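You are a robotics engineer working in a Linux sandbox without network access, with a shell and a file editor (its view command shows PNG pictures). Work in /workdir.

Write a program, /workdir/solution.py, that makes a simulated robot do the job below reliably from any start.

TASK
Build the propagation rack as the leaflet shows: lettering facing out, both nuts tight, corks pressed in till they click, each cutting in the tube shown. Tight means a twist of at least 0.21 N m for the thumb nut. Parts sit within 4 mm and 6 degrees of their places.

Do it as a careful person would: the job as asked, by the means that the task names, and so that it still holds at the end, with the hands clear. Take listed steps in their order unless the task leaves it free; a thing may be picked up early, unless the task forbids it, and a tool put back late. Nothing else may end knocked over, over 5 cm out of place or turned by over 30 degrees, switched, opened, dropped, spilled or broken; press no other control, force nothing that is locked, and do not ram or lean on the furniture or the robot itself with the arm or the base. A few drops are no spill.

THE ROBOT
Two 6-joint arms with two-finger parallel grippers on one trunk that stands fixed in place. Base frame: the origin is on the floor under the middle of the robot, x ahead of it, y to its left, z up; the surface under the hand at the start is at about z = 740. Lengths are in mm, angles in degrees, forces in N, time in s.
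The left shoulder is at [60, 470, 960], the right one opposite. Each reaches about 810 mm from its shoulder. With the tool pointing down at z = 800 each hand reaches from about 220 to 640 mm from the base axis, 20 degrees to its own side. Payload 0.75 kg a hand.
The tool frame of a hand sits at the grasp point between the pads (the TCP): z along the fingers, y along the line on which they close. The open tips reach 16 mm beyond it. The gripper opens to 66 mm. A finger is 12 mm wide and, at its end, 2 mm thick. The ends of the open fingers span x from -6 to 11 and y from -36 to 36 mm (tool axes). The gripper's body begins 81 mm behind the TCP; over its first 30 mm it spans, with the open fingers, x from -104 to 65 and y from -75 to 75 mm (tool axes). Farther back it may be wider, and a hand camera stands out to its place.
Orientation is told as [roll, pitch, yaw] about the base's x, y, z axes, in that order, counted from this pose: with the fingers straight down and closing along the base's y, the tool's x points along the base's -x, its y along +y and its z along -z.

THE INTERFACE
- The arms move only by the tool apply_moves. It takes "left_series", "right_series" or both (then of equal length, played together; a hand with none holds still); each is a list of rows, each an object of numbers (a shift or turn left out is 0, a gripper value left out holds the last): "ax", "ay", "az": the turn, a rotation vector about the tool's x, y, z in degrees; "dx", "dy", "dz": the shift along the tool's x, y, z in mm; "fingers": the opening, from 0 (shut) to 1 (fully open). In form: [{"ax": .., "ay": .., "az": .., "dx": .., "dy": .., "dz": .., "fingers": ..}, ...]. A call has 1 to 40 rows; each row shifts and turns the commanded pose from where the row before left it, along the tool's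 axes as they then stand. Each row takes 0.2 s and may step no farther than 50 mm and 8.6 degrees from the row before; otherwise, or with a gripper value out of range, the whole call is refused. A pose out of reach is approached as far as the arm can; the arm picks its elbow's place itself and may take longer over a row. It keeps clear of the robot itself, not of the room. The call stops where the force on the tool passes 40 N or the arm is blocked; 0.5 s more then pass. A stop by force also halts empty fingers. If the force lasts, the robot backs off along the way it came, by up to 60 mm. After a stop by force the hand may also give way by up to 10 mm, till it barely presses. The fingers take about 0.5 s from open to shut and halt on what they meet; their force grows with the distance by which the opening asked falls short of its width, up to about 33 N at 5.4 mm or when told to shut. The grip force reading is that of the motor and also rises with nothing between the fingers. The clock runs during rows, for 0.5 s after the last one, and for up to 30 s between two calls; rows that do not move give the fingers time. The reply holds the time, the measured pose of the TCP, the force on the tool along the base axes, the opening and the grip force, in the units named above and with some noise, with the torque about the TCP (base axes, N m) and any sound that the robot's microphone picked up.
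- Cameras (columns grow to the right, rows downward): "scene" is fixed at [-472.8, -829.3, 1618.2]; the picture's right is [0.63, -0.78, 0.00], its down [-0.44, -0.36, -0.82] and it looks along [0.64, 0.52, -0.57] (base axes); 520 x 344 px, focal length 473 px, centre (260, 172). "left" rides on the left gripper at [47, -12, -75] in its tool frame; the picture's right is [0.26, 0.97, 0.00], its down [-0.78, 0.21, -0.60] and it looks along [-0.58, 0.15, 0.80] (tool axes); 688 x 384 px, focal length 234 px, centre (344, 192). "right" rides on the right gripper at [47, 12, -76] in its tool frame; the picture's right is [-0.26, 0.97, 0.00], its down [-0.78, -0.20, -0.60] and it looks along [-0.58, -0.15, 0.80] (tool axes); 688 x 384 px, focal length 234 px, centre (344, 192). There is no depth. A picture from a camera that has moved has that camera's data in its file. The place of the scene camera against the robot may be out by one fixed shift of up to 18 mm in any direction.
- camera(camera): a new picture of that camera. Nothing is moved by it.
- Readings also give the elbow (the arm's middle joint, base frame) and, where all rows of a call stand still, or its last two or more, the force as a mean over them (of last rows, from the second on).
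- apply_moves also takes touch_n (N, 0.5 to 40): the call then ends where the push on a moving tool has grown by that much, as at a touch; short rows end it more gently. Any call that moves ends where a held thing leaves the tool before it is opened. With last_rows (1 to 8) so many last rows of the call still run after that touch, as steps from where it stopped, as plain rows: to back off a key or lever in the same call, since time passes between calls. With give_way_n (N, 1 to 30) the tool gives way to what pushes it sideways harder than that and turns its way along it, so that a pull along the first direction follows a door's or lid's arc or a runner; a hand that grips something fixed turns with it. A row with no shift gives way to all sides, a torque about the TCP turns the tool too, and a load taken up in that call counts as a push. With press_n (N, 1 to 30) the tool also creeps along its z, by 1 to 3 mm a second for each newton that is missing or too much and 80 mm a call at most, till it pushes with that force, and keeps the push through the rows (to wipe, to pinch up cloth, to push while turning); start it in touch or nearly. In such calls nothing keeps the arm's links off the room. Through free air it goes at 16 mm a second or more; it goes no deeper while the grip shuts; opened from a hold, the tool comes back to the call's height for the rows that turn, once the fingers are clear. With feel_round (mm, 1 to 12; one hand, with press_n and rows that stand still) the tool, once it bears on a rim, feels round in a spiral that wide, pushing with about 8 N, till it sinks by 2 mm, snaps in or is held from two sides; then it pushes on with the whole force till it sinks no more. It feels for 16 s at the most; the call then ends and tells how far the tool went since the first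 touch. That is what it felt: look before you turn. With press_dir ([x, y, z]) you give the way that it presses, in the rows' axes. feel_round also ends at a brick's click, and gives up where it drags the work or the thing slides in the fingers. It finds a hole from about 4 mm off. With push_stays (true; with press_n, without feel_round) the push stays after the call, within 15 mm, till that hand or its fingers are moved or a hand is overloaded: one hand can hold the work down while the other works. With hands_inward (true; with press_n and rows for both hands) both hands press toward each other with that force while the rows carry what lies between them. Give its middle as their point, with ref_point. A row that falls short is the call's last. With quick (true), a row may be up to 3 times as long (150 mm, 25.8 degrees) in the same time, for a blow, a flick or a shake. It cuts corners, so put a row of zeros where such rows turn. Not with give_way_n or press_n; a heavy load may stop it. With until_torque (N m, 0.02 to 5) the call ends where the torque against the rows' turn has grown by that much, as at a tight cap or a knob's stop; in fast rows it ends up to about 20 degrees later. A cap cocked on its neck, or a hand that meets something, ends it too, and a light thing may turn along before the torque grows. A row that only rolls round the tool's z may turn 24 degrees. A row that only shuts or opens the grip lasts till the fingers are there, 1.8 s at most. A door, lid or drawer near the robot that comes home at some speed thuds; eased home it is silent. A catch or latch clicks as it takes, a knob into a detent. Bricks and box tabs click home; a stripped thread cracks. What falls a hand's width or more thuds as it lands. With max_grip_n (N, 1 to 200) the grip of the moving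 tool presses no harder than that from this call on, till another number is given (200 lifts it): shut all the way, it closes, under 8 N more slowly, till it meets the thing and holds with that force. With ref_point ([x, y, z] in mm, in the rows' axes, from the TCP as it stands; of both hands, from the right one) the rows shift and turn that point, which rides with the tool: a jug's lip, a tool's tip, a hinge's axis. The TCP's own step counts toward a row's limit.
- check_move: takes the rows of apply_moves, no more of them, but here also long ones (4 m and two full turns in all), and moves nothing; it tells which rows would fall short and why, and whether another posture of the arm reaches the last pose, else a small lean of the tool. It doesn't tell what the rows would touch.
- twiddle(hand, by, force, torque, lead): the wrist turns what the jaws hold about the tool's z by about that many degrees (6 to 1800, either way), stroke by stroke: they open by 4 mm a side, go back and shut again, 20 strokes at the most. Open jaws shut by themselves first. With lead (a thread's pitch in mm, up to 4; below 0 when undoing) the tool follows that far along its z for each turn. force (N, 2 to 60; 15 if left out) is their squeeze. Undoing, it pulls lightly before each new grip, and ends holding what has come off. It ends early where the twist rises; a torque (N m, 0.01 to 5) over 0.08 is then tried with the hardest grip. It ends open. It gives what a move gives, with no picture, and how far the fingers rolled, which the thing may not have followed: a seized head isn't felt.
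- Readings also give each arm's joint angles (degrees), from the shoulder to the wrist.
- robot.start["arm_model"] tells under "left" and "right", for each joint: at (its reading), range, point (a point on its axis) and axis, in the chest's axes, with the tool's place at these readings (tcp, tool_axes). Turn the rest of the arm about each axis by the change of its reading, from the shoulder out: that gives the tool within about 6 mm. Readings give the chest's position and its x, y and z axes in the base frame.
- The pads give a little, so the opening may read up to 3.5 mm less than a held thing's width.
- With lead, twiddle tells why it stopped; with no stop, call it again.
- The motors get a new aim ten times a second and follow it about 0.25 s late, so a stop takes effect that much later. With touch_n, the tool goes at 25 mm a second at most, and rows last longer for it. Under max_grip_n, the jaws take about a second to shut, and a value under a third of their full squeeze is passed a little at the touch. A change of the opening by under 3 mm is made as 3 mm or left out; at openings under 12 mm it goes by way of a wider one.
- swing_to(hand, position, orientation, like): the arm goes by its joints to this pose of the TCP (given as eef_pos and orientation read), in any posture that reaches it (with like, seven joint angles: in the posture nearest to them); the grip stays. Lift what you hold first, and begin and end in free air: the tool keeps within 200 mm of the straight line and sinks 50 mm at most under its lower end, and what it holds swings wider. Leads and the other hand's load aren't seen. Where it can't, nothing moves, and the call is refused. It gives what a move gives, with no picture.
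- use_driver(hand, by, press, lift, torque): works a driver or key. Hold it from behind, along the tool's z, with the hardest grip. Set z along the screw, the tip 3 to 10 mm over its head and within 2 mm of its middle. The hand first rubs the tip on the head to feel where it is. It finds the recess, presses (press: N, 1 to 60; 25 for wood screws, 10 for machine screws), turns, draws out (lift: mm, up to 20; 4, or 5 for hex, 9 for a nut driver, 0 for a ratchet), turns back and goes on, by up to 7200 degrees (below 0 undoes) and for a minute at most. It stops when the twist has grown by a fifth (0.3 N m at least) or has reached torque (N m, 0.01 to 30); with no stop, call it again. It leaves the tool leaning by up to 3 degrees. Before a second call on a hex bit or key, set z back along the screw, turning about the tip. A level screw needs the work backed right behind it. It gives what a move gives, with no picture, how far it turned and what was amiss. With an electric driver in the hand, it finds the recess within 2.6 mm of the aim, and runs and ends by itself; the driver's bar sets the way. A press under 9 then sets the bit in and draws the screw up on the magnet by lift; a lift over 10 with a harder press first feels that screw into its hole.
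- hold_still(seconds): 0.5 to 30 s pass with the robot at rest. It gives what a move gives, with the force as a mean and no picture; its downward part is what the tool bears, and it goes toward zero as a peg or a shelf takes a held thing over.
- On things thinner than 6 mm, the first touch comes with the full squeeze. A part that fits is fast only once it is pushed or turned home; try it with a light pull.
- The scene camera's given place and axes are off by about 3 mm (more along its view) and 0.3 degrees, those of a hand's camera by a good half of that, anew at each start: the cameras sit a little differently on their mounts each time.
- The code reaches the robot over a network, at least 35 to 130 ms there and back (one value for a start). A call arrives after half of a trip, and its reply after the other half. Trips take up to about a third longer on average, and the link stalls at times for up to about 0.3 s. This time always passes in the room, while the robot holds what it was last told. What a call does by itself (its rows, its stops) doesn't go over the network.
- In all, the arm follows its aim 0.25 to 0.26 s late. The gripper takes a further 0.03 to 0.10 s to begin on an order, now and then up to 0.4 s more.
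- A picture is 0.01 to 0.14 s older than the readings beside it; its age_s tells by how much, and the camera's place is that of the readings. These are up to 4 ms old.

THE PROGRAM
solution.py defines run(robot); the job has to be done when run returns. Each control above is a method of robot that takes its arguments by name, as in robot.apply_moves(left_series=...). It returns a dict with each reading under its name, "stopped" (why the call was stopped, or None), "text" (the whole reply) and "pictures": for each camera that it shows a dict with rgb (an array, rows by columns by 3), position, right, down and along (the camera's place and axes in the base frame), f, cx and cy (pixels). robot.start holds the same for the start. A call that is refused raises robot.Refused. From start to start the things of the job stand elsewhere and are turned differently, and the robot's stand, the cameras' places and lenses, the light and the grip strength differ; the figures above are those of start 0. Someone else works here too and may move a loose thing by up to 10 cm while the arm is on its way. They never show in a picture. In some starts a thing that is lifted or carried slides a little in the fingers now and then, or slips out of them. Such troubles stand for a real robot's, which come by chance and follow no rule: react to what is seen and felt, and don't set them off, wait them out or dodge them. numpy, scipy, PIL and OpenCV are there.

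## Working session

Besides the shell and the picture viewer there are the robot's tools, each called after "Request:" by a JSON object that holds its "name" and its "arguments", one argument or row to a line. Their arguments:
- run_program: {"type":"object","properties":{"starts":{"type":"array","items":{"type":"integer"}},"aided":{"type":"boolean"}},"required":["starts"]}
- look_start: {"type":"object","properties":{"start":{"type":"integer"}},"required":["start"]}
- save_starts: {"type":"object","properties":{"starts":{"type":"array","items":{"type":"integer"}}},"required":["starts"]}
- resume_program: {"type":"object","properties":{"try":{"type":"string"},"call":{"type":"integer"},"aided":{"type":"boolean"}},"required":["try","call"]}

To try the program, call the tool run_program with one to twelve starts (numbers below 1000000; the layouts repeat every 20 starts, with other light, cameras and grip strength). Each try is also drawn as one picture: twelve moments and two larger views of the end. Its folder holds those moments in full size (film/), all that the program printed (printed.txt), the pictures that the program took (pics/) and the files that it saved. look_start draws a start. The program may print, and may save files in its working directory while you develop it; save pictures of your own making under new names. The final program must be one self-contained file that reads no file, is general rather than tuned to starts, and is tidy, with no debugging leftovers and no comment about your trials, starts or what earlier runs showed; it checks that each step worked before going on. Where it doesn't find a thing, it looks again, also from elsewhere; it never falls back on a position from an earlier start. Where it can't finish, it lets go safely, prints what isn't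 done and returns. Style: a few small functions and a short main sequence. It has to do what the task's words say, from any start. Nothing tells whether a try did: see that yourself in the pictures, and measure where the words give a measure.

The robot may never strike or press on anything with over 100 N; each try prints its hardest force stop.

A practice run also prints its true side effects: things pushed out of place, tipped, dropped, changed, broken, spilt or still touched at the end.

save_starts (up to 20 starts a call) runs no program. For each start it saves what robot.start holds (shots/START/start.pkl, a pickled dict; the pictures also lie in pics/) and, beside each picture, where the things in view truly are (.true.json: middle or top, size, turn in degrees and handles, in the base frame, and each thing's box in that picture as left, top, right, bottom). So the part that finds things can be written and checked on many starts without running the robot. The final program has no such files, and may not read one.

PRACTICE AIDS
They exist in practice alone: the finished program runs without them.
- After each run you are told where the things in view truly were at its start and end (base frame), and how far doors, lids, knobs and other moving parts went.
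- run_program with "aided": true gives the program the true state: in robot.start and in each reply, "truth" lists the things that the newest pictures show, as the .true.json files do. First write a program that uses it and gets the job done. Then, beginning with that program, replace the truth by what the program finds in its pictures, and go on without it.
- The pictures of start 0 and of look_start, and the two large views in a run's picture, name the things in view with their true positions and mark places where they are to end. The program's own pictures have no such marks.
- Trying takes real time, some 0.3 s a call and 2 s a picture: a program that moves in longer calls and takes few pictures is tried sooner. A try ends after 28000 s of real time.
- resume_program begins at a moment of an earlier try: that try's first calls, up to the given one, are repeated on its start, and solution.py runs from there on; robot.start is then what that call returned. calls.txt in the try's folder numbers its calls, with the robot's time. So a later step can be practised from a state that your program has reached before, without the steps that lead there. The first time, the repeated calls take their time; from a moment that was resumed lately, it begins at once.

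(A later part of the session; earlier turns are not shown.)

```bash
cd /workdir; cat src/40_fit.py src/45_world.py src/50_find.py src/55_survey.py
```

```text
# ---------------------------------------------------------------- fitting a model to pictures

class Thing:
    """A thing of the job.  While an arm holds it, `grip` is its pose in that arm's tool frame."""

    def __init__(self, name, shape, pose=None):
        self.name, self.shape, self.rest = name, shape, pose
        self.arm = self.grip = self.width = None

    @property
    def pose(self):
        return self.arm.tool() @ self.grip if self.arm else self.rest

    @pose.setter
    def pose(self, pose):
        self.rest, self.grip = pose, inv(self.arm.tool()) @ pose if self.arm else None

    def pose_in(self, shot):
        return self.arm.tool(shot.hands[self.arm][0]) @ self.grip if self.arm else self.rest

    def points(self):
        return put(self.pose, self.shape.skin[::3])


def edge_clues(shape, pose, pivot, shot, blockers, reach):
    """For each edge point in view: how far it moves across the edge, in pixels, for a step about
    the pivot, and the offsets and strengths of the three best edges that the picture has there."""
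    points, steps, out, tones = shape.outline(put(inv(pose), shot.eye))
    points, steps, out = put(pose, points), steps @ pose[:3, :3].T, out @ pose[:3, :3].T
    seen = shot.inside(shot.pixels(points))
    if seen.any():
        seen[seen] = ~hidden(shot.blockers, shot.eye, points[seen], 1.0)
    if seen.any():
        own = [] if shape is TUBE else placed(shape.solids, pose)
        seen[seen] = ~hidden(blockers + own, shot.eye, points[seen], -0.4)
    if not seen.any():
        return None
    points, steps, out, tones = points[seen], steps[seen], out[seen], tones[seen]
    pixels = shot.pixels(points)
    along = (shot.pixels(points + steps / 10) - pixels) * 10
    weight, along = np.minimum(norm(along, axis=1) / 4, 1.5), unit(along)
    across = along[:, ::-1] * [1, -1]
    across *= np.where(((shot.pixels(points + out / 10) - pixels) * across).sum(1) < 0, -1, 1)[:, None]
    line = (pixels[:, None] + np.arange(-reach - 3, reach + 4)[:, None] * across[:, None]).astype(np.float32)
    colours = sum(cv2.remap(shot.rgb, line + np.float32(side * along[:, None]), None, cv2.INTER_LINEAR,
                            borderMode=cv2.BORDER_REPLICATE).astype(np.float32) for side in (-1.2, 0, 1.2)) / 3
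    change = colours[:, 3:-1] - colours[:, 1:-3]
    grey = change.mean(2)
    contrast = np.sqrt(grey ** 2 + 2 * ((change - grey[..., None]) ** 2).sum(2))
    before, here, after = contrast[:, :-2], contrast[:, 1:-1], contrast[:, 2:]
    offsets = np.arange(-reach, reach + 1) + (after - before) / np.maximum(4 * here - 2 * before - 2 * after, 1e-3)
    power = here / (colours[:, 3:-3].mean(2) + 30)
    strength = np.where((here > before) & (here >= after), power ** 2 / (power ** 2 + 0.07 ** 2), 0)
    for tone in set(tones):
        level = shot.level(tone, colours[tones == tone])
        inner, outer, rim = level[:, 1:-5], level[:, 5:-1], out[tones == tone].any(1)[:, None]
        stands_out = 1 - 0.45 * outer * (tone not in (GREY, PINE, GLASS))
        strength[tones == tone] *= 0.2 + 0.8 * np.where(rim, inner * stands_out, np.maximum(inner, outer))
    best = np.argsort(-strength, 1)[:, :3]
    depth = (points - shot.eye) @ shot.pose[:3, 2]
    gain = np.c_[across * shot.f, -((pixels - shot.centre) * across).sum(1)] / depth[:, None]
    gain = gain @ shot.pose[:3, :3].T @ pivot[:3, :3]
    slopes = np.c_[gain, np.radians(np.cross(put(inv(pivot), points), gain))]
    return slopes, np.take_along_axis(offsets, best, 1), np.take_along_axis(strength, best, 1), weight, pixels, across


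def best_step(slopes, offsets, strength, weight, spread):
    """Tries many steps of about this spread and narrows down on the one that meets most edges."""
    random = np.random.default_rng(0)
    few = random.permutation(len(weight))[:250]
    slopes, offsets, strength, weight = (a[few].astype(np.float32) for a in (slopes, offsets, strength, weight))
    middle, scatter = np.zeros(6), np.diag(spread ** 2)
    for count in (900, 400, 300, 200):
        steps = np.vstack([middle, random.multivariate_normal(middle, scatter, count)])
        moved = steps.astype(np.float32) @ slopes.T
        blur = np.clip(moved.std(0).mean() / 3, 0.8, 2.5)
        score = (strength / (1 + ((moved[..., None] - offsets) / blur) ** 2)).max(2) @ weight / weight.sum()
        score -= 0.006 * ((steps / spread) ** 2).sum(1)
        elite = steps[np.argsort(-score)[:count // 25]]
        middle, scatter = elite[0], np.cov(elite.T) * 0.7 + scatter * 0.03
    return middle


class Fit:
    """The pose of a shape that suits the pictures best, starting from a pose that is good to `spread`
    (three shifts and three turns about the pivot).  `match` is the share of its edges found there;
    `normal` and `pull` are its equations."""

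    def __init__(self, shape, pose, shots, spread, around=(), pivot=None):
        spread, step = np.array(spread, float) + 1e-3, np.zeros(6)
        pivot = pose if pivot is None else pivot
        self.pose, self.step, self.match, self.seen = pose, step, 0.0, 0.0
        self.normal, self.pull = np.zeros((6, 6)), np.zeros(6)
        scenes = [(shot, in_sight(around, shot)) for shot in shots]
        wide = spread[:3].max() + np.radians(spread[3:].max()) * norm(put(inv(pivot) @ pose, shape.skin), axis=1).max()
        for stage in range(3):
            moved = pivot @ nudge(step)
            clues = [edge_clues(shape, moved @ inv(pivot) @ pose, moved, shot, blockers,
                                4 if stage else int(np.clip(2.5 * wide * shot.f / norm(moved[:3, 3] - shot.eye), 4, 28)))
                     for shot, blockers in scenes]
            if not any(clues):
                return
            slopes, offsets, strength, weight = (np.concatenate(c) for c in list(zip(*filter(None, clues)))[:4])
            change = np.zeros(6) if stage else best_step(slopes, offsets, strength, weight, spread)
            for blur in (1.5, 1.0, 0.8):
                misses = offsets - (slopes @ change)[:, None]
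                trust = strength / (1 + (misses / blur) ** 2) ** 2
                miss, trust = np.take_along_axis(misses, trust.argmax(1)[:, None], 1)[:, 0], trust.max(1) * weight / 1.5
                normal = slopes.T * trust @ slopes
                change = change + np.linalg.solve(normal + np.diag(spread ** -2), slopes.T @ (trust * miss) - (step + change) / spread ** 2)
            step = step_between(np.eye(4), nudge(step) @ nudge(change))
        self.step, self.pose, self.seen = step, pivot @ nudge(step) @ inv(pivot) @ pose, weight.sum()
        self.match = (strength * (abs(misses) < 1.2)).max(1) @ weight / self.seen
        self.normal, self.pull = normal, normal @ step + step / spread ** 2


def fit_together(world, arm, plays, shots):
    """Fits things to several pictures at once, as this arm sees them.  A play is a list of things that
    move together, a pivot and a spread; each picture by the other arm has some play of its own.
    Gives the evidence for each play's first thing."""
    leaders = list(plays)
    plays = leaders + [([shot], plays[-1][1], [1.2, 1.2, 1.2, .15, .15, .15]) for shot in shots if shot.arm is not arm]
    total = np.zeros(6 * len(plays))
    for breadth in (1.3, 0.4):
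        normal, pull = np.eye(len(total)), -total
        for ((thing, *_), pivot, _), shot in itertools.product(leaders, shots):
            rows = np.hstack([((thing in members) - (shot in members)) * adjoint(inv(pivot) @ centre) * spread
                              for members, centre, spread in plays])
            fit = Fit(thing.shape, thing.pose_in(shot), [shot], breadth * norm(rows, axis=1), world.but(thing), pivot)
            trust = ramp(fit.match, .2, .6)
            normal, pull = normal + trust * rows.T @ fit.normal @ rows, pull + trust * rows.T @ fit.pull
        change = np.linalg.solve(normal, pull)
        total += change
        for (members, centre, spread), step in zip(plays, change.reshape(-1, 6)):
            for member in members:
                member.pose = centre @ nudge(step * spread) @ inv(centre) @ member.pose
    matches = [evidence(world, thing, shots) for (thing, *_), _, _ in leaders]
    note("  together", "".join("\n     %s %s" % (getattr(m[0], "name", "shot"), t * sp) for (m, _, sp), t in zip(plays, total.reshape(-1, 6))), np.array(matches))
    return matches


def evidence(world, thing, shots):
    """By how much the share of the thing's edges that these pictures show in their places is enough."""
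    clues = [edge_clues(thing.shape, thing.pose_in(shot), shift(), shot, in_sight(world.but(thing), shot), 3) for shot in shots]
    found = sum((strength * (abs(offsets) < 1.2)).max(1) @ weight for _, offsets, strength, weight, *_ in filter(None, clues))
    return found / (sum(clue[3].sum() for clue in filter(None, clues)) + 1) - ENOUGH[thing.shape]


def in_sight(things, shot):
    """All that can hide something in this picture, but for the hands."""
    solids = [np.array([[0, 0, 1, -TABLE + 2.0]])]
    for thing in things:
        if thing.shape is not TUBE:
            solids += placed(thing.shape.solids, thing.pose_in(shot))
    return solids


# ---------------------------------------------------------------- moving clear of things

class World:
    """The arms and all that is known of the things on the table."""

    def __init__(self, robot):
        self.robot = robot
        self.arms = left, right = Arm(robot, "left"), Arm(robot, "right")
        left.other, right.other = right, left
        self.things, self.rack = [Thing("platform", PLATFORM, shift())], []     # the rack: the base and all that is on it

    def add(self, name, shape, pose=None):
        self.things.append(Thing(name, shape, pose))
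        return self.things[-1]

    def clicks(self):
        return sum(arm.clicks for arm in self.arms)

    def but(self, *left_out):
        """The things whose places are known, but for these."""
        return [thing for thing in self.things if thing not in left_out and thing.pose is not None]


def gaps(spheres, things):
    """The least gap from each set of spheres to the table and to those of the things that no hand holds."""
    centres, radii = spheres[..., :3].reshape(-1, 3), spheres[..., 3].ravel()
    gap = np.minimum(centres[:, 2] - TABLE - radii, 30)
    for thing in things:
        if not thing.arm:
            skin, local = thing.shape.skin, put(inv(thing.pose), centres)
            near = np.maximum(skin.min(0) - local, local - skin.max(0)).max(1) - radii < gap
            gap[near] = np.minimum(gap[near], distances(thing.shape.solids, local[near]).min(1) - radii[near])
    return gap.reshape(spheres.shape[:-1]).min(-1)


def room_for(arm, q, things):
    """How much room the arm and its load have in these postures; the other arm is given a wider berth."""
    body = arm.body(q)
    return np.minimum(gaps(body, things), ball_gaps(body, arm.other.body(arm.other.q)))


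def strain(q):
    """Grows where an arm is stretched out or near a joint's end; infinite where it cannot go."""
    near = np.minimum(q - JOINT_LOW, JOINT_HIGH - q) / [10, 8, 14, 15, 14, 15]
    return np.nan_to_num(np.exp(-near).sum(-1) + np.abs(q[..., 3]) / 300, nan=np.inf)


def route(arm, goal, things):
    """Postures that lead to the goal with room to spare; none if there is no way."""
    ends = np.array([arm.q, goal])
    tools, end_room = arm.tool(ends), room_for(arm, ends, things)

    def clear(a, b):
        path = np.linspace(a, b, int(abs(b - a) @ [.7, .7, .5, .25, .25, .15]) + 3)
        poses = arm.tool(path)
        if arm.held and arm.held.shape is TUBE and tilt(poses @ arm.held.grip).max() > 25:
            return False
        away = cdist(poses[:, :3, 3], tools[:, :3, 3])
        return (room_for(arm, path, things) > np.minimum((end_room - 1 + growth * away).min(1), margin)).all()

    def near(end):
        ways = RANDOM.normal([-20, 0, 100], [50, 50, 70], (30, 3)) * RANDOM.uniform(0.3, 1.3, (30, 1))
        vias = arm.solve(np.array([shift(*way) @ tools[end] @ shift(z=-RANDOM.uniform(0, 60)) for way in ways]))
        return [ends[end]] + [via for via in vias[np.isfinite(vias[:, 0])][:14] if clear(ends[end], via)]

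    for margin, growth in ((24, .2), (14, .08), (6, 0), (6, 0)) if end_room[1] > 0 else ():
        if clear(*ends):
            return [goal]
        paths = [np.array([ends[0], a, b, goal]) for a, b in itertools.product(near(0), near(1))]
        for path in sorted(paths, key=lambda path: norm(np.diff(path, axis=0), axis=1).sum())[:90]:
            if clear(path[1], path[2]):
                return [q for before, q in zip(path, path[1:]) if (q != before).any()]
    return []


def go(world, arm, tool, may_ask=True):
    """Moves an arm round all things; it may ask the other arm to make room."""
    goal = arm.reach(tool)
    if abs(goal - arm.q).max() > 1.5:
        way = route(arm, goal, world.but())
        if not way and not arm.other.held and may_ask:
            park(world, arm.other, False)
            way = route(arm, goal, world.but())
        if not way:
            raise Trouble("the %s arm finds no clear way" % arm.side)
        arm.travel(*way, pace=0.6 if arm.held else 0.9)
    arm.take_bearings()


def park(world, arm, may_ask=True):
    go(world, arm, pointing((280, np.sign(arm.shoulder[1, 3]) * 430, 1070)), may_ask)


def view(world, arm, points, eyes=(), avoid=None, distance=185):
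    """Takes a picture of these points, if it can, from another direction than from these eyes."""
    middle, count = points.mean(0), 4000
    tools = (shift(*middle) @ spin(2, RANDOM.uniform(0, 360, count)) @ spin(1, RANDOM.uniform(80, 180, count))
             @ spin(2, RANDOM.uniform(0, 360, count)))
    far = RANDOM.choice([.9, 1, 1.1, 1.2, 1.35, 1.5, 1.8, 2.3], count) * distance
    tools[:, :3, 3] -= np.einsum("nij,nj->ni", tools[:, :3, :3], arm.mount[:3, 3] + np.outer(far, [-.33, 0, .94]))
    q, places = arm.solve(tools), (tools @ arm.mount)[:, :3, 3]
    cost = strain(q) + norm(np.nan_to_num(q - arm.q), axis=1) / 300 + far / distance
    for eye in eyes:
        cost += 2.5 * np.maximum(unit(places - middle) @ unit(eye - middle) - 0.3, 0) ** 2
    blockers = placed(hand_solids(arm.other.width), arm.other.tool()) + [
        solid for thing in world.but() if not thing.arm and thing.shape is not TUBE
        and distances(thing.shape.solids, put(inv(thing.pose), points)).min() > 1 for solid in placed(thing.shape.solids, thing.pose)]
    best = np.argsort(cost)[:min(250, np.isfinite(cost).sum())]
    if len(best):
        best = best[(room_for(arm, q[best], world.but()) > 24) & (avoid is None or ball_gaps(arm.body(q[best]), avoid) > 15)]
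    for i in sorted(best[:40], key=lambda i: cost[i] + 4 * hidden(blockers, places[i], points).mean())[:4]:
        way = route(arm, q[i], world.but())
        if way:
            arm.travel(*way, pace=0.9)
            return [Shot(arm)]
    return []


# ---------------------------------------------------------------- finding the things

TABLE_AREA = np.array([[150.0, -760.0], [790.0, 640.0]])
LIES_FLAT = {BASE: (0, 26.5), RAIL: (12, 12), PARTS_TRAY: (8.7, 8.7), PLANT_TRAY: (8.3, 8.3)}  # top face: z, height
ENOUGH = {BASE: .36, RAIL: .42, PARTS_TRAY: .23, PLANT_TRAY: .23, PLATE: .35, UPRIGHT: .38, NUT: .38, STOPPER: .38,
          TUBE: .25, CUTTING: .36}    # the least match of a thing that is where it is expected
CLEARLY = 0.25     # so much more leaves no doubt


def votes(shots, tone, points):
    """For each point of a grid, the share of the pictures that show this tone there."""
    flat = np.ascontiguousarray(points, np.float32).reshape(-1, points.shape[-2], 3)
    tally = np.zeros(flat.shape[:2] + (2,), np.float32)
    for shot in shots:
        layers = np.dstack([shot.level(tone, cv2.blur(shot.rgb, (2, 2))), np.ones(shot.rgb.shape[:2])]) * shot.free()[..., None]
        lens = np.array([[shot.f, 0, shot.centre[0] + .5], [0, shot.f, shot.centre[1] + .5], [0, 0, 1]])
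        u, v, depth = cv2.split(cv2.transform(flat, lens @ inv(shot.pose)[:3]))
        depth = np.maximum(depth, 1)
        seen = cv2.remap(layers.astype(np.float32), u / depth, v / depth, cv2.INTER_LINEAR)
        tally += seen * np.minimum(250 / depth, 1)[..., None] ** 2
    return (tally[..., 0] / (tally[..., 1] + 0.2)).reshape(points.shape[:-1])


def probes(shape, random):
    """Points of a shape that should show its tone, and points around it that should not."""
    if shape is BASE:
        rims = shape.edges[~shape.edges[:, 3].any(1)][::2]
        inward = unit(np.cross(Z, rims[:, 1]))
        return rims[:, 0] + 3 * inward, rims[:, 0] - 7 * inward
    points = random.uniform(shape.skin.min(0) - 11, shape.skin.max(0) + 11, (6000, 3))
    if shape in LIES_FLAT:
        points[:, 2] = LIES_FLAT[shape][0] - 2
    depth = distances(shape.solids[:1 if shape is CUTTING else 2], points).min(1)
    return points[(depth < -1) & (depth > -12)][:50], points[(depth > 5) & (depth < 11)][:60]


def guesses(shape, volume, origin, random):
    """Poses that put the shape where the votes are, the best first."""
    core, shell = probes(shape, random)
    flat, centre = shape in LIES_FLAT, core.mean(0)
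    spots = np.argwhere(volume > 0.5 * volume.max()) * 3 + origin
    padded = np.pad(ndimage.gaussian_filter(volume, 0.6), 1)

    def scores(poses):
        cells = np.clip((put(poses, np.vstack([core, shell])) - origin) / 3 + 1.5, 0, np.array(padded.shape) - 1).astype(int)
        found = padded[cells[..., 0], cells[..., 1], 1 if flat else cells[..., 2]]
        return found[..., :len(core)].mean(-1) - found[..., len(core):].mean(-1)

    def shaken(poses, reach, angle):
        turns = random.normal(0, angle, poses.shape[:-2] + (3,)) * [not flat, not flat, 1]
        change = np.tile(np.eye(4), poses.shape[:-2] + (1, 1))
        change[..., :3, :3] = Rotation.from_rotvec(turns.reshape(-1, 3), degrees=True).as_matrix().reshape(turns.shape + (3,))
        change[..., :3, 3] = random.normal(0, reach, turns.shape) * [1, 1, not flat]
        return poses @ shift(*centre) @ change @ shift(*-centre)

    if not len(spots):
        return []
    count = 9000
    poses = spin(2, random.uniform(0, 360, count))
    if not flat:
        lean = np.where(random.random(count) < 0.8, random.normal(90, 20, count), random.uniform(0, 180, count))
        poses = poses @ spin(0, lean) @ spin(2, random.uniform(0, 360, count))
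    poses[:, :3, 3] = random.choice(spots, count) - np.einsum("nij,nj->ni", poses[:, :3, :3], random.choice(core, count))
    poses = poses[np.argsort(-scores(poses))[:40]]
    for reach in (6, 4, 3, 2, 1.5, 1, 1, .6):
        tries = shaken(np.repeat(poses[:, None], 30, 1), reach, np.degrees(reach / np.ptp(core, axis=0).max() * 1.5))
        tries[:, 0] = poses
        poses = tries[np.arange(len(poses)), scores(tries).argmax(1)]
    if flat:
        poses[:, 2, 3] = TABLE + LIES_FLAT[shape][1] - LIES_FLAT[shape][0]
    return poses[np.argsort(-scores(poses))]


def variants(shape, pose):
    """The poses that look much like this one from afar."""
    middle = shape.skin.mean(0)
    if shape in (PARTS_TRAY, PLANT_TRAY):
        return [pose @ spin(2, angle) for angle in (0, 90, 180, 270)]
    if shape is BASE:
        return [pose, pose @ shift(y=12) @ spin(2, 180) @ shift(y=-12)]
    if shape in (NUT, STOPPER):
        at = put(pose, middle)
        axes = [Z] + [spin(2, angle)[:3, 0] - 0.25 * Z for angle in range(0, 360, 30)] + [-Z, Z + pose[:3, 2] * np.sign(pose[2, 2])]
        return [frame(at, axis) @ shift(*-middle) for axis in axes]
    middle = np.array([0, 0, {UPRIGHT: 24, CUTTING: 85, PLATE: 21}.get(shape, 0)])
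    return [pose] if shape is RAIL else [pose, pose @ shift(*middle) @ spin(0, 180) @ shift(*-middle)]


def clear_views(shots, points, count):
    """The pictures that show the most of these points from nearest."""
    def worth(shot):
        pixels = shot.pixels(points)
        inside = shot.inside(pixels)
        cells = pixels[inside].astype(int) // 8
        return ((1 - shot.covered[cells[:, 1], cells[:, 0]]) / norm(points[inside] - shot.eye, axis=1)).sum()
    return sorted(shots, key=worth, reverse=True)[:count]


def play_of(shape, pose, loose):
    """The pivot and the spread for a shape that lies or stands near this pose."""
    lean = np.degrees(3.7 / np.ptp(shape.skin, axis=0).max()) * loose
    spread = ([2.5 * loose, 2.5 * loose, 1.5, .3, .3, 1.2 * loose] if shape in LIES_FLAT
              else [2 * loose] * 3 + [lean, lean, 3 * loose * (shape in (PLATE, UPRIGHT))])
    return pose @ shift(*shape.skin.mean(0)), spread


def refit(thing, pose, shots, world, loose=1.0):
    pivot, spread = play_of(thing.shape, pose, loose)
    return Fit(thing.shape, pose, clear_views(shots, put(pose, thing.shape.skin[::3]), 7), spread,
               [other for other in world if other is not thing and other.pose is not None], pivot)


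def is_there(thing, fit):
    return fit.match > ENOUGH[thing.shape] + CLEARLY / 2 and fit.seen > 8


def search(things, shots, world, area=TABLE_AREA):
    """Looks for these things, all of one shape, in an area of the table; those it finds get a pose."""
    shape, random = things[0].shape, np.random.default_rng(1)
    heights = [TABLE + LIES_FLAT[shape][1]] if shape in LIES_FLAT else np.arange(
        TABLE + 1, TABLE + (40 if shape in (NUT, STOPPER) else 80), 3)
    grid = np.stack(np.meshgrid(*[np.arange(*ends, 3) for ends in area.T], heights, indexing="ij"), -1).astype(np.float32)
    volume = votes(shots, SHADE if shape is BASE else shape.tones[0], grid.swapaxes(1, 2)).swapaxes(1, 2)

    def rub_out(solids, margin):
        strong = volume > 0.15
        volume[strong] *= distances(solids, grid[strong]).min(1) > margin

    for other in world:
        if other.pose is not None and not other.arm:
            rub_out(placed(other.shape.solids, other.pose), 3 if shape.tones[0] in other.shape.tones else -1)
    for thing in things:
        for _ in range(4):
            poses = guesses(shape, volume, grid[0, 0, 0], random)
            if not len(poses):
                return
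            fits = []
            for pose in variants(shape, poses[0]):
                fits.append(refit(thing, pose, shots, world, 1.3))
                if shape in (NUT, STOPPER) and fits[-1].match > 0.75:
                    break
            best = refit(thing, max(fits, key=lambda fit: fit.match).pose, shots, world, 0.6)
            note(thing.name, put(best.pose, shape.skin.mean(0)), tilt(best.pose), best.match, best.seen, np.array([f.match for f in fits]))
            rub_out(placed(shape.solids, best.pose if is_there(thing, best) else poses[0]), 3)
            if is_there(thing, best):
                thing.pose = best.pose
                break


# ---------------------------------------------------------------- the first look round

ROUND_TRIP = [(300, 330, 985, 0, 0, 0), (400, 400, 985, -90, 10, 0), (420, 330, 1000, 0, 22, -15), (400, 220, 985, -80, 15, 10),
              (500, 280, 1020, -160, 5, 0), (440, 100, 1020, -170, 0, -15), (380, 60, 1000, -80, 25, 0),
              (330, -20, 985, -30, 12, 15), (420, 80, 1000, -10, 25, 0), (310, 130, 985, 0, 8, -12), (380, 60, 985, 75, 12, 0),
              (400, 200, 985, 70, 8, 15)]     # x, y, z, yaw, lean and roll of the left hand; the right one mirrors them


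def look_round(world):
    """Takes pictures from all round the table, with one arm after the other."""
    shots = []
    for arm, side in zip(world.arms, (1, -1)):
        park(world, arm.other)
        for x, y, z, yaw, lean, roll in ROUND_TRIP:
            arm.travel(arm.solve(pointing((x, side * y, z), side * yaw, lean, side * roll), 4))
            shots.append(Shot(arm))
        balance_white(arm, shots)
    park(world, world.arms[1])
    return shots


def leaflet_pose(features):
    """The leaflet leans back by 30 degrees and holds most of the features above the table."""
    features = features[(features[:, 2] > TABLE + 30) & (norm(features[:, :2], axis=1) < 1000)]
    poses = spin(2, np.arange(-135, -45, 0.5)) @ spin(0, 60)
    depths = np.sort(features @ poses[:, :3, 2].T, 0).T
    counts = np.array([np.searchsorted(row, row + 5) - np.arange(len(row)) for row in depths])
    best, first = np.unravel_index(counts.argmax(), counts.shape)
    local = put(inv(poses[best]), features)
    local = local[abs(local[:, 2] - depths[best, first] - 2.5) < 3]
    local = local[abs(local[:, 0] - np.median(local[:, 0])) < 300]
    pose = poses[best] @ shift(np.percentile(local[:, 0], [0.5, 99.5]).mean(), 0, np.median(local[:, 2]))
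    return pose @ shift(y=(TABLE - pose[2, 3]) / pose[2, 1])


def level(world, shots):
    """The calibration leaves the height and the slope of the table open; the things that lie flat tell them."""
    flat = [thing for thing in world.but() if thing.shape in LIES_FLAT]
    feet = np.vstack([put(thing.pose, ring(25, LIES_FLAT[thing.shape][0] - LIES_FLAT[thing.shape][1], 4)) for thing in flat])
    middle = feet.mean(0)
    up = np.linalg.svd(feet - middle)[2][2]
    change = shift(*middle[:2], TABLE) @ inv(frame(middle, up * np.sign(up[2])))
    for arm in world.arms:
        arm.errors[0] = step_between(arm.shoulder, change @ arm.shoulder @ nudge(arm.errors[0]))
    for thing in world.but(world.things[0]):
        thing.pose = change @ thing.pose
    for shot in shots:
        shot.locate()
```

```bash
cd /workdir; cat src/60_plan.py src/70_handle.py src/80_build.py
```

```text
# ---------------------------------------------------------------- choosing grips

class Grips:
    """The ways to hold a shape: the tool's pose in its frame, the width between the pads, and a cost."""

    def __init__(self, shape, turns, force):
        self.shape, self.turns, self.force = shape, spin(2, np.array(turns)), force
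        self.poses, self.widths, self.costs = np.zeros((0, 4, 4)), np.zeros(0), np.zeros(0)

    def add(self, at, width, cost, depths, leans=range(-90, 91, 15), sides=(0, 180), lean_cost=0.5):
        """Grips on the point `at`: the pads close along y of that frame, the fingers lean from its -z."""
        for side, lean, depth in itertools.product(sides, leans, depths):
            pose = at @ spin(2, side) @ spin(1, 180 - lean) @ shift(-2, 0, -depth)
            spheres = carried(inv(shift()) @ pose, hand_balls(width + 4))
            if (distances(self.shape.solids, spheres[:, :3]).min(1) > spheres[:, 3] - 0.5).all():
                self.poses, self.widths = np.concatenate([self.poses, [pose]]), np.r_[self.widths, width]
                self.costs = np.r_[self.costs, cost + lean_cost * (lean / 45) ** 2 + 0.12 * (depth - depths[0])]
        return self


ROUND, ALL_ROUND = range(0, 360, 15), range(-180, 180, 15)
GRIPS = {grips.shape: grips for grips in (
    Grips(PLATE, [0], 200).add(shift(0, 0, 32), 5, 0, [7]).add(shift(-27, 0, 31), 5, .5, [7]).add(shift(27, 0, 31), 5, .5, [7])
    .add(shift(-25, 0, 21) @ spin(0, 90), 42, 2, [11, 14], ALL_ROUND, lean_cost=0)
    .add(shift(25, 0, 21) @ spin(0, 90), 42, 2, [11, 14], ALL_ROUND, lean_cost=0),
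    Grips(UPRIGHT, [0, 180], 200).add(shift(z=48), 44, 0, [6, 11], range(-120, 121, 15), [0])
    .add(shift(z=48), 16, .2, [6], sides=[90]).add(shift(z=14), 44, 1, [6, 11], ALL_ROUND, [0], 0)
    .add(shift(z=12), 16, 1, [6], ALL_ROUND, [90], 0),
    Grips(RAIL, [0, 180], 200).add(shift(z=7), 44, 0, [11, 12.5, 14], range(-60, 61, 10), [0], 1),
    Grips(NUT, ROUND, 200).add(shift(z=11.5), 30, 0, [9, 11, 13], range(-90, 91, 10), [0], 2),
    Grips(STOPPER, ROUND, 20).add(shift(z=6), 30, 0, [9, 12], sides=[0], lean_cost=1)
    .add(shift(z=-5), 22, 2, [13], range(105, 256, 15), [0], 0),
    Grips(TUBE, ROUND, 20).add(shift(z=101), 25, 0, [9], sides=[0]).add(shift(z=55), 25, 1, [5], range(-120, 121, 15), [0], 0),
    Grips(CUTTING, [0], 8).add(shift(z=156), 6.4, 0, [8, 13], range(-105, 106, 15), ROUND, 0.3)
    .add(shift(z=105), 6.4, 1, [8, 13], range(-135, 136, 15), ROUND, 0))}
BACK_OFF, LIFT, SLACK = 50, 50, 14     # before a grip and after it; how much wider than the thing the fingers open


def rate(arm, tools, widths, lift, things):
    """What it costs to come to these tool poses with open fingers and to rise from them."""
    ways = np.array([tools, shift(z=5) @ tools, tools @ shift(z=-18), tools @ shift(z=-BACK_OFF),
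                     shift(z=lift / 2) @ tools, shift(z=lift) @ tools])
    q = arm.solve(ways)
    cost = strain(q).max(0) + (tilt(tools @ spin(0, 180)) / 90) ** 2 * 0.5
    for width in np.unique(widths):
        some = np.isfinite(cost) & (widths == width)
        for way, (least, weight) in enumerate([(.5, 0), (1, 4), (2, 3), (7, 2), (2, 2), (6, 2)]):
            if some.any():
                gap = gaps(arm.body(q[way, some], min(width + SLACK, OPENING), load=False), things)
                cost[some] += np.where(gap > least, weight / np.maximum(gap, 1), np.inf)
                some &= np.isfinite(cost)
    return cost


def rate_grips(world, arm, thing, pose, lift):
    """For each grip on a thing at this pose: its cost, and the pose turned as suits that grip best."""
    grips = GRIPS[thing.shape]
    poses = pose @ grips.turns
    tools = (poses[:, None] @ grips.poses).reshape(-1, 4, 4)
    cost = rate(arm, tools, np.tile(grips.widths, len(poses)), lift, world.but(thing)).reshape(len(poses), -1)
    return cost.min(0), poses[cost.argmin(0)]


RESTS = {NUT: [shift(z=0)], STOPPER: [shift(z=10.3)], RAIL: [shift()],
         UPRIGHT: [shift(z=8) @ spin(1, 90) @ shift(z=-30), shift(z=15)]}     # how a thing may be put down on the table


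def stopovers(shape, in_air, count):
    """Random poses that both arms may reach, in the air or on the table."""
    poses = spin(2, RANDOM.uniform(0, 360, count))
    if not in_air:
        poses = poses @ RANDOM.choice(RESTS[shape], count)
        poses[:, :3, 3] += RANDOM.uniform([230, -200, TABLE], [460, 200, TABLE], (count, 3))
        return poses
    if shape is not TUBE:
        poses = poses @ spin(0, np.degrees(np.arccos(RANDOM.uniform(-1, 1, count)))) @ spin(2, RANDOM.uniform(0, 360, count))
    poses[:, :3, 3] = RANDOM.uniform([280, -90, 860], [430, 90, 980], (count, 3))
    return poses @ shift(*-shape.skin.mean(0))


class Hold:
    """A way for an arm to hold a thing."""

    def __init__(self, arm, tool, width, cost):
        self.arm, self.tool, self.width, self.cost = arm, tool, width, cost      # the tool's pose in the thing's frame


def holds_at(world, thing, pose, lift):
    """The best Hold for each arm and grip, or None, on a thing at this pose."""
    grips, holds = GRIPS[thing.shape], []
    for arm in world.arms:
        costs, poses = rate_grips(world, arm, thing, pose, lift)
        holds += [Hold(arm, inv(pose) @ turned @ tool, width, cost + own / 2) if np.isfinite(cost) else None
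                  for cost, turned, tool, width, own in zip(costs, poses, grips.poses, grips.widths, grips.costs)]
    return holds


def relay(world, thing, firsts, seconds):
    """The best stopover where the thing can change from one of the first holds to one of the second:
    its cost, the first hold, the thing's pose there and the second hold."""
    best, things, turns = (np.inf, None, None, None), world.but(thing), GRIPS[thing.shape].turns
    for giver, taker, in_air in itertools.product(world.arms, world.arms, (False, True)):
        sides = [[hold for hold in holds if hold and hold.arm is arm] for arm, holds in ((giver, firsts), (taker, seconds))]
        if not all(sides) or (giver is taker if in_air else thing.shape not in RESTS):
            continue
        poses, cost, picks = stopovers(thing.shape, in_air, 12000), 0, []
        for arm, holds in zip((giver, taker), sides):
            costs = np.array([hold.cost for hold in holds])
            chance = np.exp(costs.min() - costs)
            pick = RANDOM.choice(len(holds), len(poses), p=chance / chance.sum())
            tools = np.array([hold.tool for hold in holds])[pick]
            tools = RANDOM.choice(turns, len(poses)) @ tools if picks else tools
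            cost = cost + costs[pick] + strain(arm.solve(poses @ tools))
            picks.append((pick, tools, np.array([hold.width for hold in holds])[pick]))
        top = np.argsort(cost)[:min(400, np.isfinite(cost).sum())]
        if not len(top):
            continue
        room = gaps(carried(shift(z=0 if in_air else 10) @ poses[top], thing.shape.balls()), things)
        if not in_air:
            room = np.where(room > 9, gaps(carried(poses[top] + shift(z=40) - shift(), thing.shape.balls()), things), 0)
        cost = cost[top] + np.where(room > 20, 0, np.inf)
        for arm, (_, tools, widths) in zip((giver, taker), picks):
            cost += rate(arm, poses[top] @ tools[top], widths[top], 0 if in_air else LIFT, things)
        for i in np.argsort(cost)[:80]:
            if cost[i] < best[0]:
                first, second = [Hold(arm, tools[top[i]], widths[top[i]], 0) for arm, (_, tools, widths) in zip((giver, taker), picks)]
                total = cost[i] + (hands_apart(poses[top[i]], first, second) if in_air else 0)
                if total < best[0]:
                    best = total, first, poses[top[i]], second
    return best


def hands_apart(pose, *holds):
    """What it costs that two hands come so near to each other in a handover."""
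    bodies = [hold.arm.body(hold.arm.solve(pose @ hold.tool @ np.array([shift(), shift(z=-20), shift(z=-BACK_OFF)])),
                            min(hold.width + SLACK, OPENING), load=False) for hold in holds]
    gap = min(ball_gaps(bodies[0], bodies[1][0]).min(), ball_gaps(bodies[1], bodies[0][0]).min())
    return 25 / gap if gap > 9 else np.inf


def goal_for_hold(world, thing, goal, lift):
    """The goal, turned as suits the hand that holds the thing, and the cost of that."""
    poses = goal @ GRIPS[thing.shape].turns
    cost = rate(thing.arm, poses @ inv(thing.grip), np.full(len(poses), thing.width), lift, world.but(thing))
    return poses[cost.argmin()], cost.min()


def plan(world, thing, goal, lift):
    """How to get a thing to its goal: the first hold and, if it has to change, the stopover and second hold."""
    if thing.arm:
        firsts = [Hold(thing.arm, inv(thing.grip), thing.width, 0)]
        cost, first = goal_for_hold(world, thing, goal, lift)[1] / 4, firsts[0]
    if not thing.arm or cost > 6:
        lasts = holds_at(world, thing, goal, lift)
    if not thing.arm:
        firsts = holds_at(world, thing, thing.pose, LIFT)
        cost, first = min(((a.cost + b.cost, a) for a, b in zip(firsts, lasts) if a and b),
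                          key=lambda way: way[0], default=(np.inf, None))
    other = relay(world, thing, firsts, lasts) if cost > 6 else (np.inf,)
    note("  plan", thing.name, cost, other[0])
    if min(cost, other[0]) == np.inf:
        raise Trouble("no grip brings the %s to its place" % thing.name)
    return (first, None, None) if cost < other[0] + 1 else other[1:]


# ---------------------------------------------------------------- taking and putting

class Lost(Trouble):
    """A thing is not where it was thought to be."""

    def __init__(self, thing):
        super().__init__("the %s is not where it was" % thing.name)
        self.thing = thing


def confirm(world, thing, shots):
    """Corrects a thing's pose from new pictures, of which the last one has to show it."""
    expected, tries = thing.pose, []
    for loose in (0.8, 2.0):
        thing.pose = expected
        match = fit_together(world, shots[-1].arm, [([thing], *play_of(thing.shape, expected, loose))], shots)[0]
        tries.append((min(match, evidence(world, thing, shots[-1:]) + 0.1), thing.pose))
        if tries[-1][0] > CLEARLY:
            break
    match, thing.pose = max(tries, key=lambda found: found[0])
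    if match < 0:
        snap("lost_" + thing.name, shots, world.but(), thing.points().mean(0), 70)
        thing.pose = expected
        raise Lost(thing)


def check_hold(thing):
    if not max(thing.width - 5, 1.2) < thing.arm.width < thing.width + 3:
        raise Lost(thing)


def take(world, thing, hold):
    """Takes a thing from where it rests, or from the other hand."""
    arm, giver = hold.arm, thing.arm
    if not giver:
        park(world, arm.other)
    arm.open_to(OPENING)
    ready = thing.pose @ hold.tool @ shift(z=-BACK_OFF)
    shots = view(world, arm, thing.points(), [(ready @ arm.mount)[:3, 3]])
    arm.open_to(min(hold.width + SLACK, OPENING))
    go(world, arm, ready)
    shots.append(Shot(arm))
    confirm(world, thing, shots)
    tool = thing.pose @ hold.tool
    note("take", thing.name, arm.side, "lean", tilt(tool @ spin(0, 180)), "width", hold.width)
    snap("take_" + thing.name, shots, world.but(), put(tool, [0, 0, 10]), 45)
    Approach(arm, tool, tool[:3, 2]).through(32, 20, 10, 4, 0)
    miss = step_between(tool, arm.tool())
    arm.shut(GRIPS[thing.shape].force)
    note("  shut", miss, arm.width)
    if not max(hold.width - 5, 1.2) < arm.width < hold.width + 3:
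        back_off(arm, hold.width)
        raise Lost(thing)
    if giver:
        let_go(thing)
    thing.arm, thing.width, thing.grip, arm.held = arm, hold.width, shift(-miss[0], 0, -miss[2]) @ inv(hold.tool), thing
    if giver:
        park(world, giver)
    else:
        arm.glide(shift(z=LIFT) @ arm.tool(), 5)
    check_hold(thing)


def back_off(arm, width):
    arm.open_to(width + SLACK)
    arm.glide(arm.tool() @ shift(z=-BACK_OFF))


def let_go(thing):
    arm, thing.rest = thing.arm, thing.pose
    thing.arm = arm.held = None
    back_off(arm, thing.width)


def see_in_hand(world, thing, shots, plays=()):
    """Measures how the thing sits between the fingers, along with these plays; gives their matches."""
    check_hold(thing)
    pads = thing.arm.tool() @ shift(2, 0, 8)
    plays = [*plays, ([thing], pads, [1.5, 1, 1.5, .7, 2, .7])]
    matches = fit_together(world, thing.arm, plays, shots)
    if matches[-1] < CLEARLY:
        slid = Fit(thing.shape, thing.pose, shots, [4, 1, 4, 1, 8, 1], world.but(thing), pads)
        note("  slid?", slid.step, slid.match)
        if slid.match - ENOUGH[thing.shape] > matches[-1] + 0.05:
            thing.pose = slid.pose
            matches = fit_together(world, thing.arm, plays, shots)
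    return matches


def put_down(world, thing, pose):
    arm = thing.arm
    go(world, arm, shift(z=30) @ pose @ inv(thing.grip))
    see_in_hand(world, thing, [Shot(arm)])
    Approach(arm, pose @ inv(thing.grip), -Z).through(16, 8, 3, -2)
    note("  down", step_between(pose, thing.pose))
    let_go(thing)


def fetch(world, thing, goal, lift):
    """Gets the thing into a hand that can bring it to the goal."""
    for _ in range(4):
        first, stop, second = plan(world, thing, goal, lift)
        if not thing.arm:
            take(world, thing, first)
        if second is None:
            return
        if put(stop, thing.shape.skin)[:, 2].min() < TABLE + 5:
            put_down(world, thing, stop)
        else:
            go(world, thing.arm, stop @ first.tool)
            check_hold(thing)
            take(world, thing, second)
    raise Trouble("no grip brings the %s to its place" % thing.name)
# ---------------------------------------------------------------- putting the parts in their places

ABOVE = 20     # a part is lined up this far above its hole


class Seat:
    """The place of a part: its hosts, its pose on the first of them, and how far it goes into its holes."""

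    def __init__(self, part, hosts, offset, entries):
        self.part, self.hosts, self.offset, self.entries = part, hosts, offset, entries

    def goal(self):
        if self.part.shape is RAIL:
            a, b = [put(upright.pose, [0, 0, 60]) for upright in self.hosts]
            return frame((a + b) / 2, Z, b - a)
        return frame(put(self.hosts[0].pose, self.offset), Z, self.hosts[0].pose[:3, 0])

    def plays(self, rack):
        """What may have moved since it was last seen: the rack as a whole, and a host on it."""
        rail = [part for part in rack if part.shape is RAIL]
        return [(rack, rack[0].pose, [1.5, 1.5, 1, .15, .15, .5])] + [
            ([host], host.pose, [.5, .5, .3, .4, .4, .5 * (host.shape is UPRIGHT) + .1])
            for host in rail + self.hosts if host is not rack[0]]

    def miss(self):
        """How the part's pose differs from the goal."""
        steps = [step_between(goal, self.part.pose) for goal in self.goal() @ GRIPS[self.part.shape].turns]
        return min(steps, key=lambda step: abs(step[5]))


def see_on_rack(world, seat, arm, shots):
    """Corrects the poses of the rack and of a part on it."""
    part = seat.part
    plays = seat.plays(world.rack) + [([part], part.pose, [.5, .5, .7, .4, .4, .4])]
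    if fit_together(world, arm, plays, shots)[-1] < 0:
        raise Lost(part)


def line_up(world, seat):
    """Holds the part over its place and measures both with both cameras; gives the goal."""
    part, arm, height = seat.part, seat.part.arm, seat.entries[0] + ABOVE
    goal = goal_for_hold(world, part, seat.goal(), height)[0]
    turn, tip = inv(seat.goal()) @ goal, part.shape.skin[:, 2].min()
    way = np.array([shift(z=up) @ goal @ inv(part.grip) for up in (height, height / 2, 0)])
    go(world, arm, way[0])
    shots = []
    for x in STUDS if part.shape is RAIL else [0]:
        points = put(goal, np.vstack([ring(10, tip + height + up, 6, x) for up in (-ABOVE, 5)]))
        shots += view(world, arm.other, points, [arm.camera(arm.q)[:3, 3]], np.vstack(arm.body(arm.reach(way), OPENING)))
    shots.append(Shot(arm))
    matches = see_in_hand(world, part, shots, seat.plays(world.rack))
    if max(matches[:-1]) < CLEARLY / 2:
        raise Lost(world.rack[0])
    snap("up_" + part.name, shots, world.but(), points.mean(0), 40)
    return seat.goal() @ turn


def grope(way, depth, patience):
    """Goes down to this distance from the goal with a light touch, feeling about where the part catches."""
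    lowest, stalls = way.left(), 0
    while lowest > depth and stalls < patience:
        way.step(lowest - 4 - stalls / 2, 0.5 if stalls else 0.25, True, 0.2 * stalls)
        lowest, stalls = (way.left(), 0) if way.left() < lowest - 1.2 else (lowest, stalls + 1)
    note("  worked", way.left(), stalls)
    return way.left()


def insert(world, seat, goal):
    """Lowers the part into its holes; tells whether it got down."""
    part = seat.part
    tip, breadth = put(part.grip, [0, 0, part.shape.skin[:, 2].min()]), max(np.ptp(part.shape.skin[:, 0]) / 2, 15)
    way = Approach(part.arm, goal @ inv(part.grip), -Z, tip, breadth)
    for entry in seat.entries:
        way.through(*np.arange(way.left() - 12, entry + 18, -12), entry + 13, entry + 8, entry + 5, entry + 2.5)
        if part.shape is NUT:
            return start_thread(world, way, part)
        if grope(way, max(entry - 11, 2), 14) > entry - 4:
            return False
    if part.shape in (PLATE, UPRIGHT, RAIL):
        way.push(4)
    return way.left() < seat.entries[-1] / 3


def install(world, seat):
    part = seat.part
    fetch(world, part, seat.goal(), seat.entries[0] + ABOVE)
    arm = part.arm
    for _ in range(4):
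        goal = line_up(world, seat)
        if insert(world, seat, goal):
            break
        snap("stuck_" + part.name, [Shot(arm.other), Shot(arm)], world.but(), put(goal, [0, 0, seat.entries[0]]), 45)
        arm.glide(shift(z=seat.entries[0] + ABOVE - (part.pose - goal)[2, 3]) @ arm.tool(), 5)
    else:
        raise Trouble("the %s does not go in" % part.name)
    return arm


def check_seat(world, seat, arm):
    part = seat.part
    shots = [Shot(arm.other), Shot(arm)]
    part.pose = seat.goal() @ spin(2, heading(inv(seat.goal())[:3, :3] @ part.pose[:3, 0]))
    plays = seat.plays(world.rack) + [([part], part.pose, [.7, .7, .7, .7, .7, .7])]
    world.rack.append(part)
    matches = fit_together(world, arm, plays, shots)
    note("SEATED", part.name, seat.miss())
    snap("seated_" + part.name, shots, world.but(), put(part.pose, [0, 0, part.shape.skin[:, 2].min() + seat.entries[0]]), 45)
```

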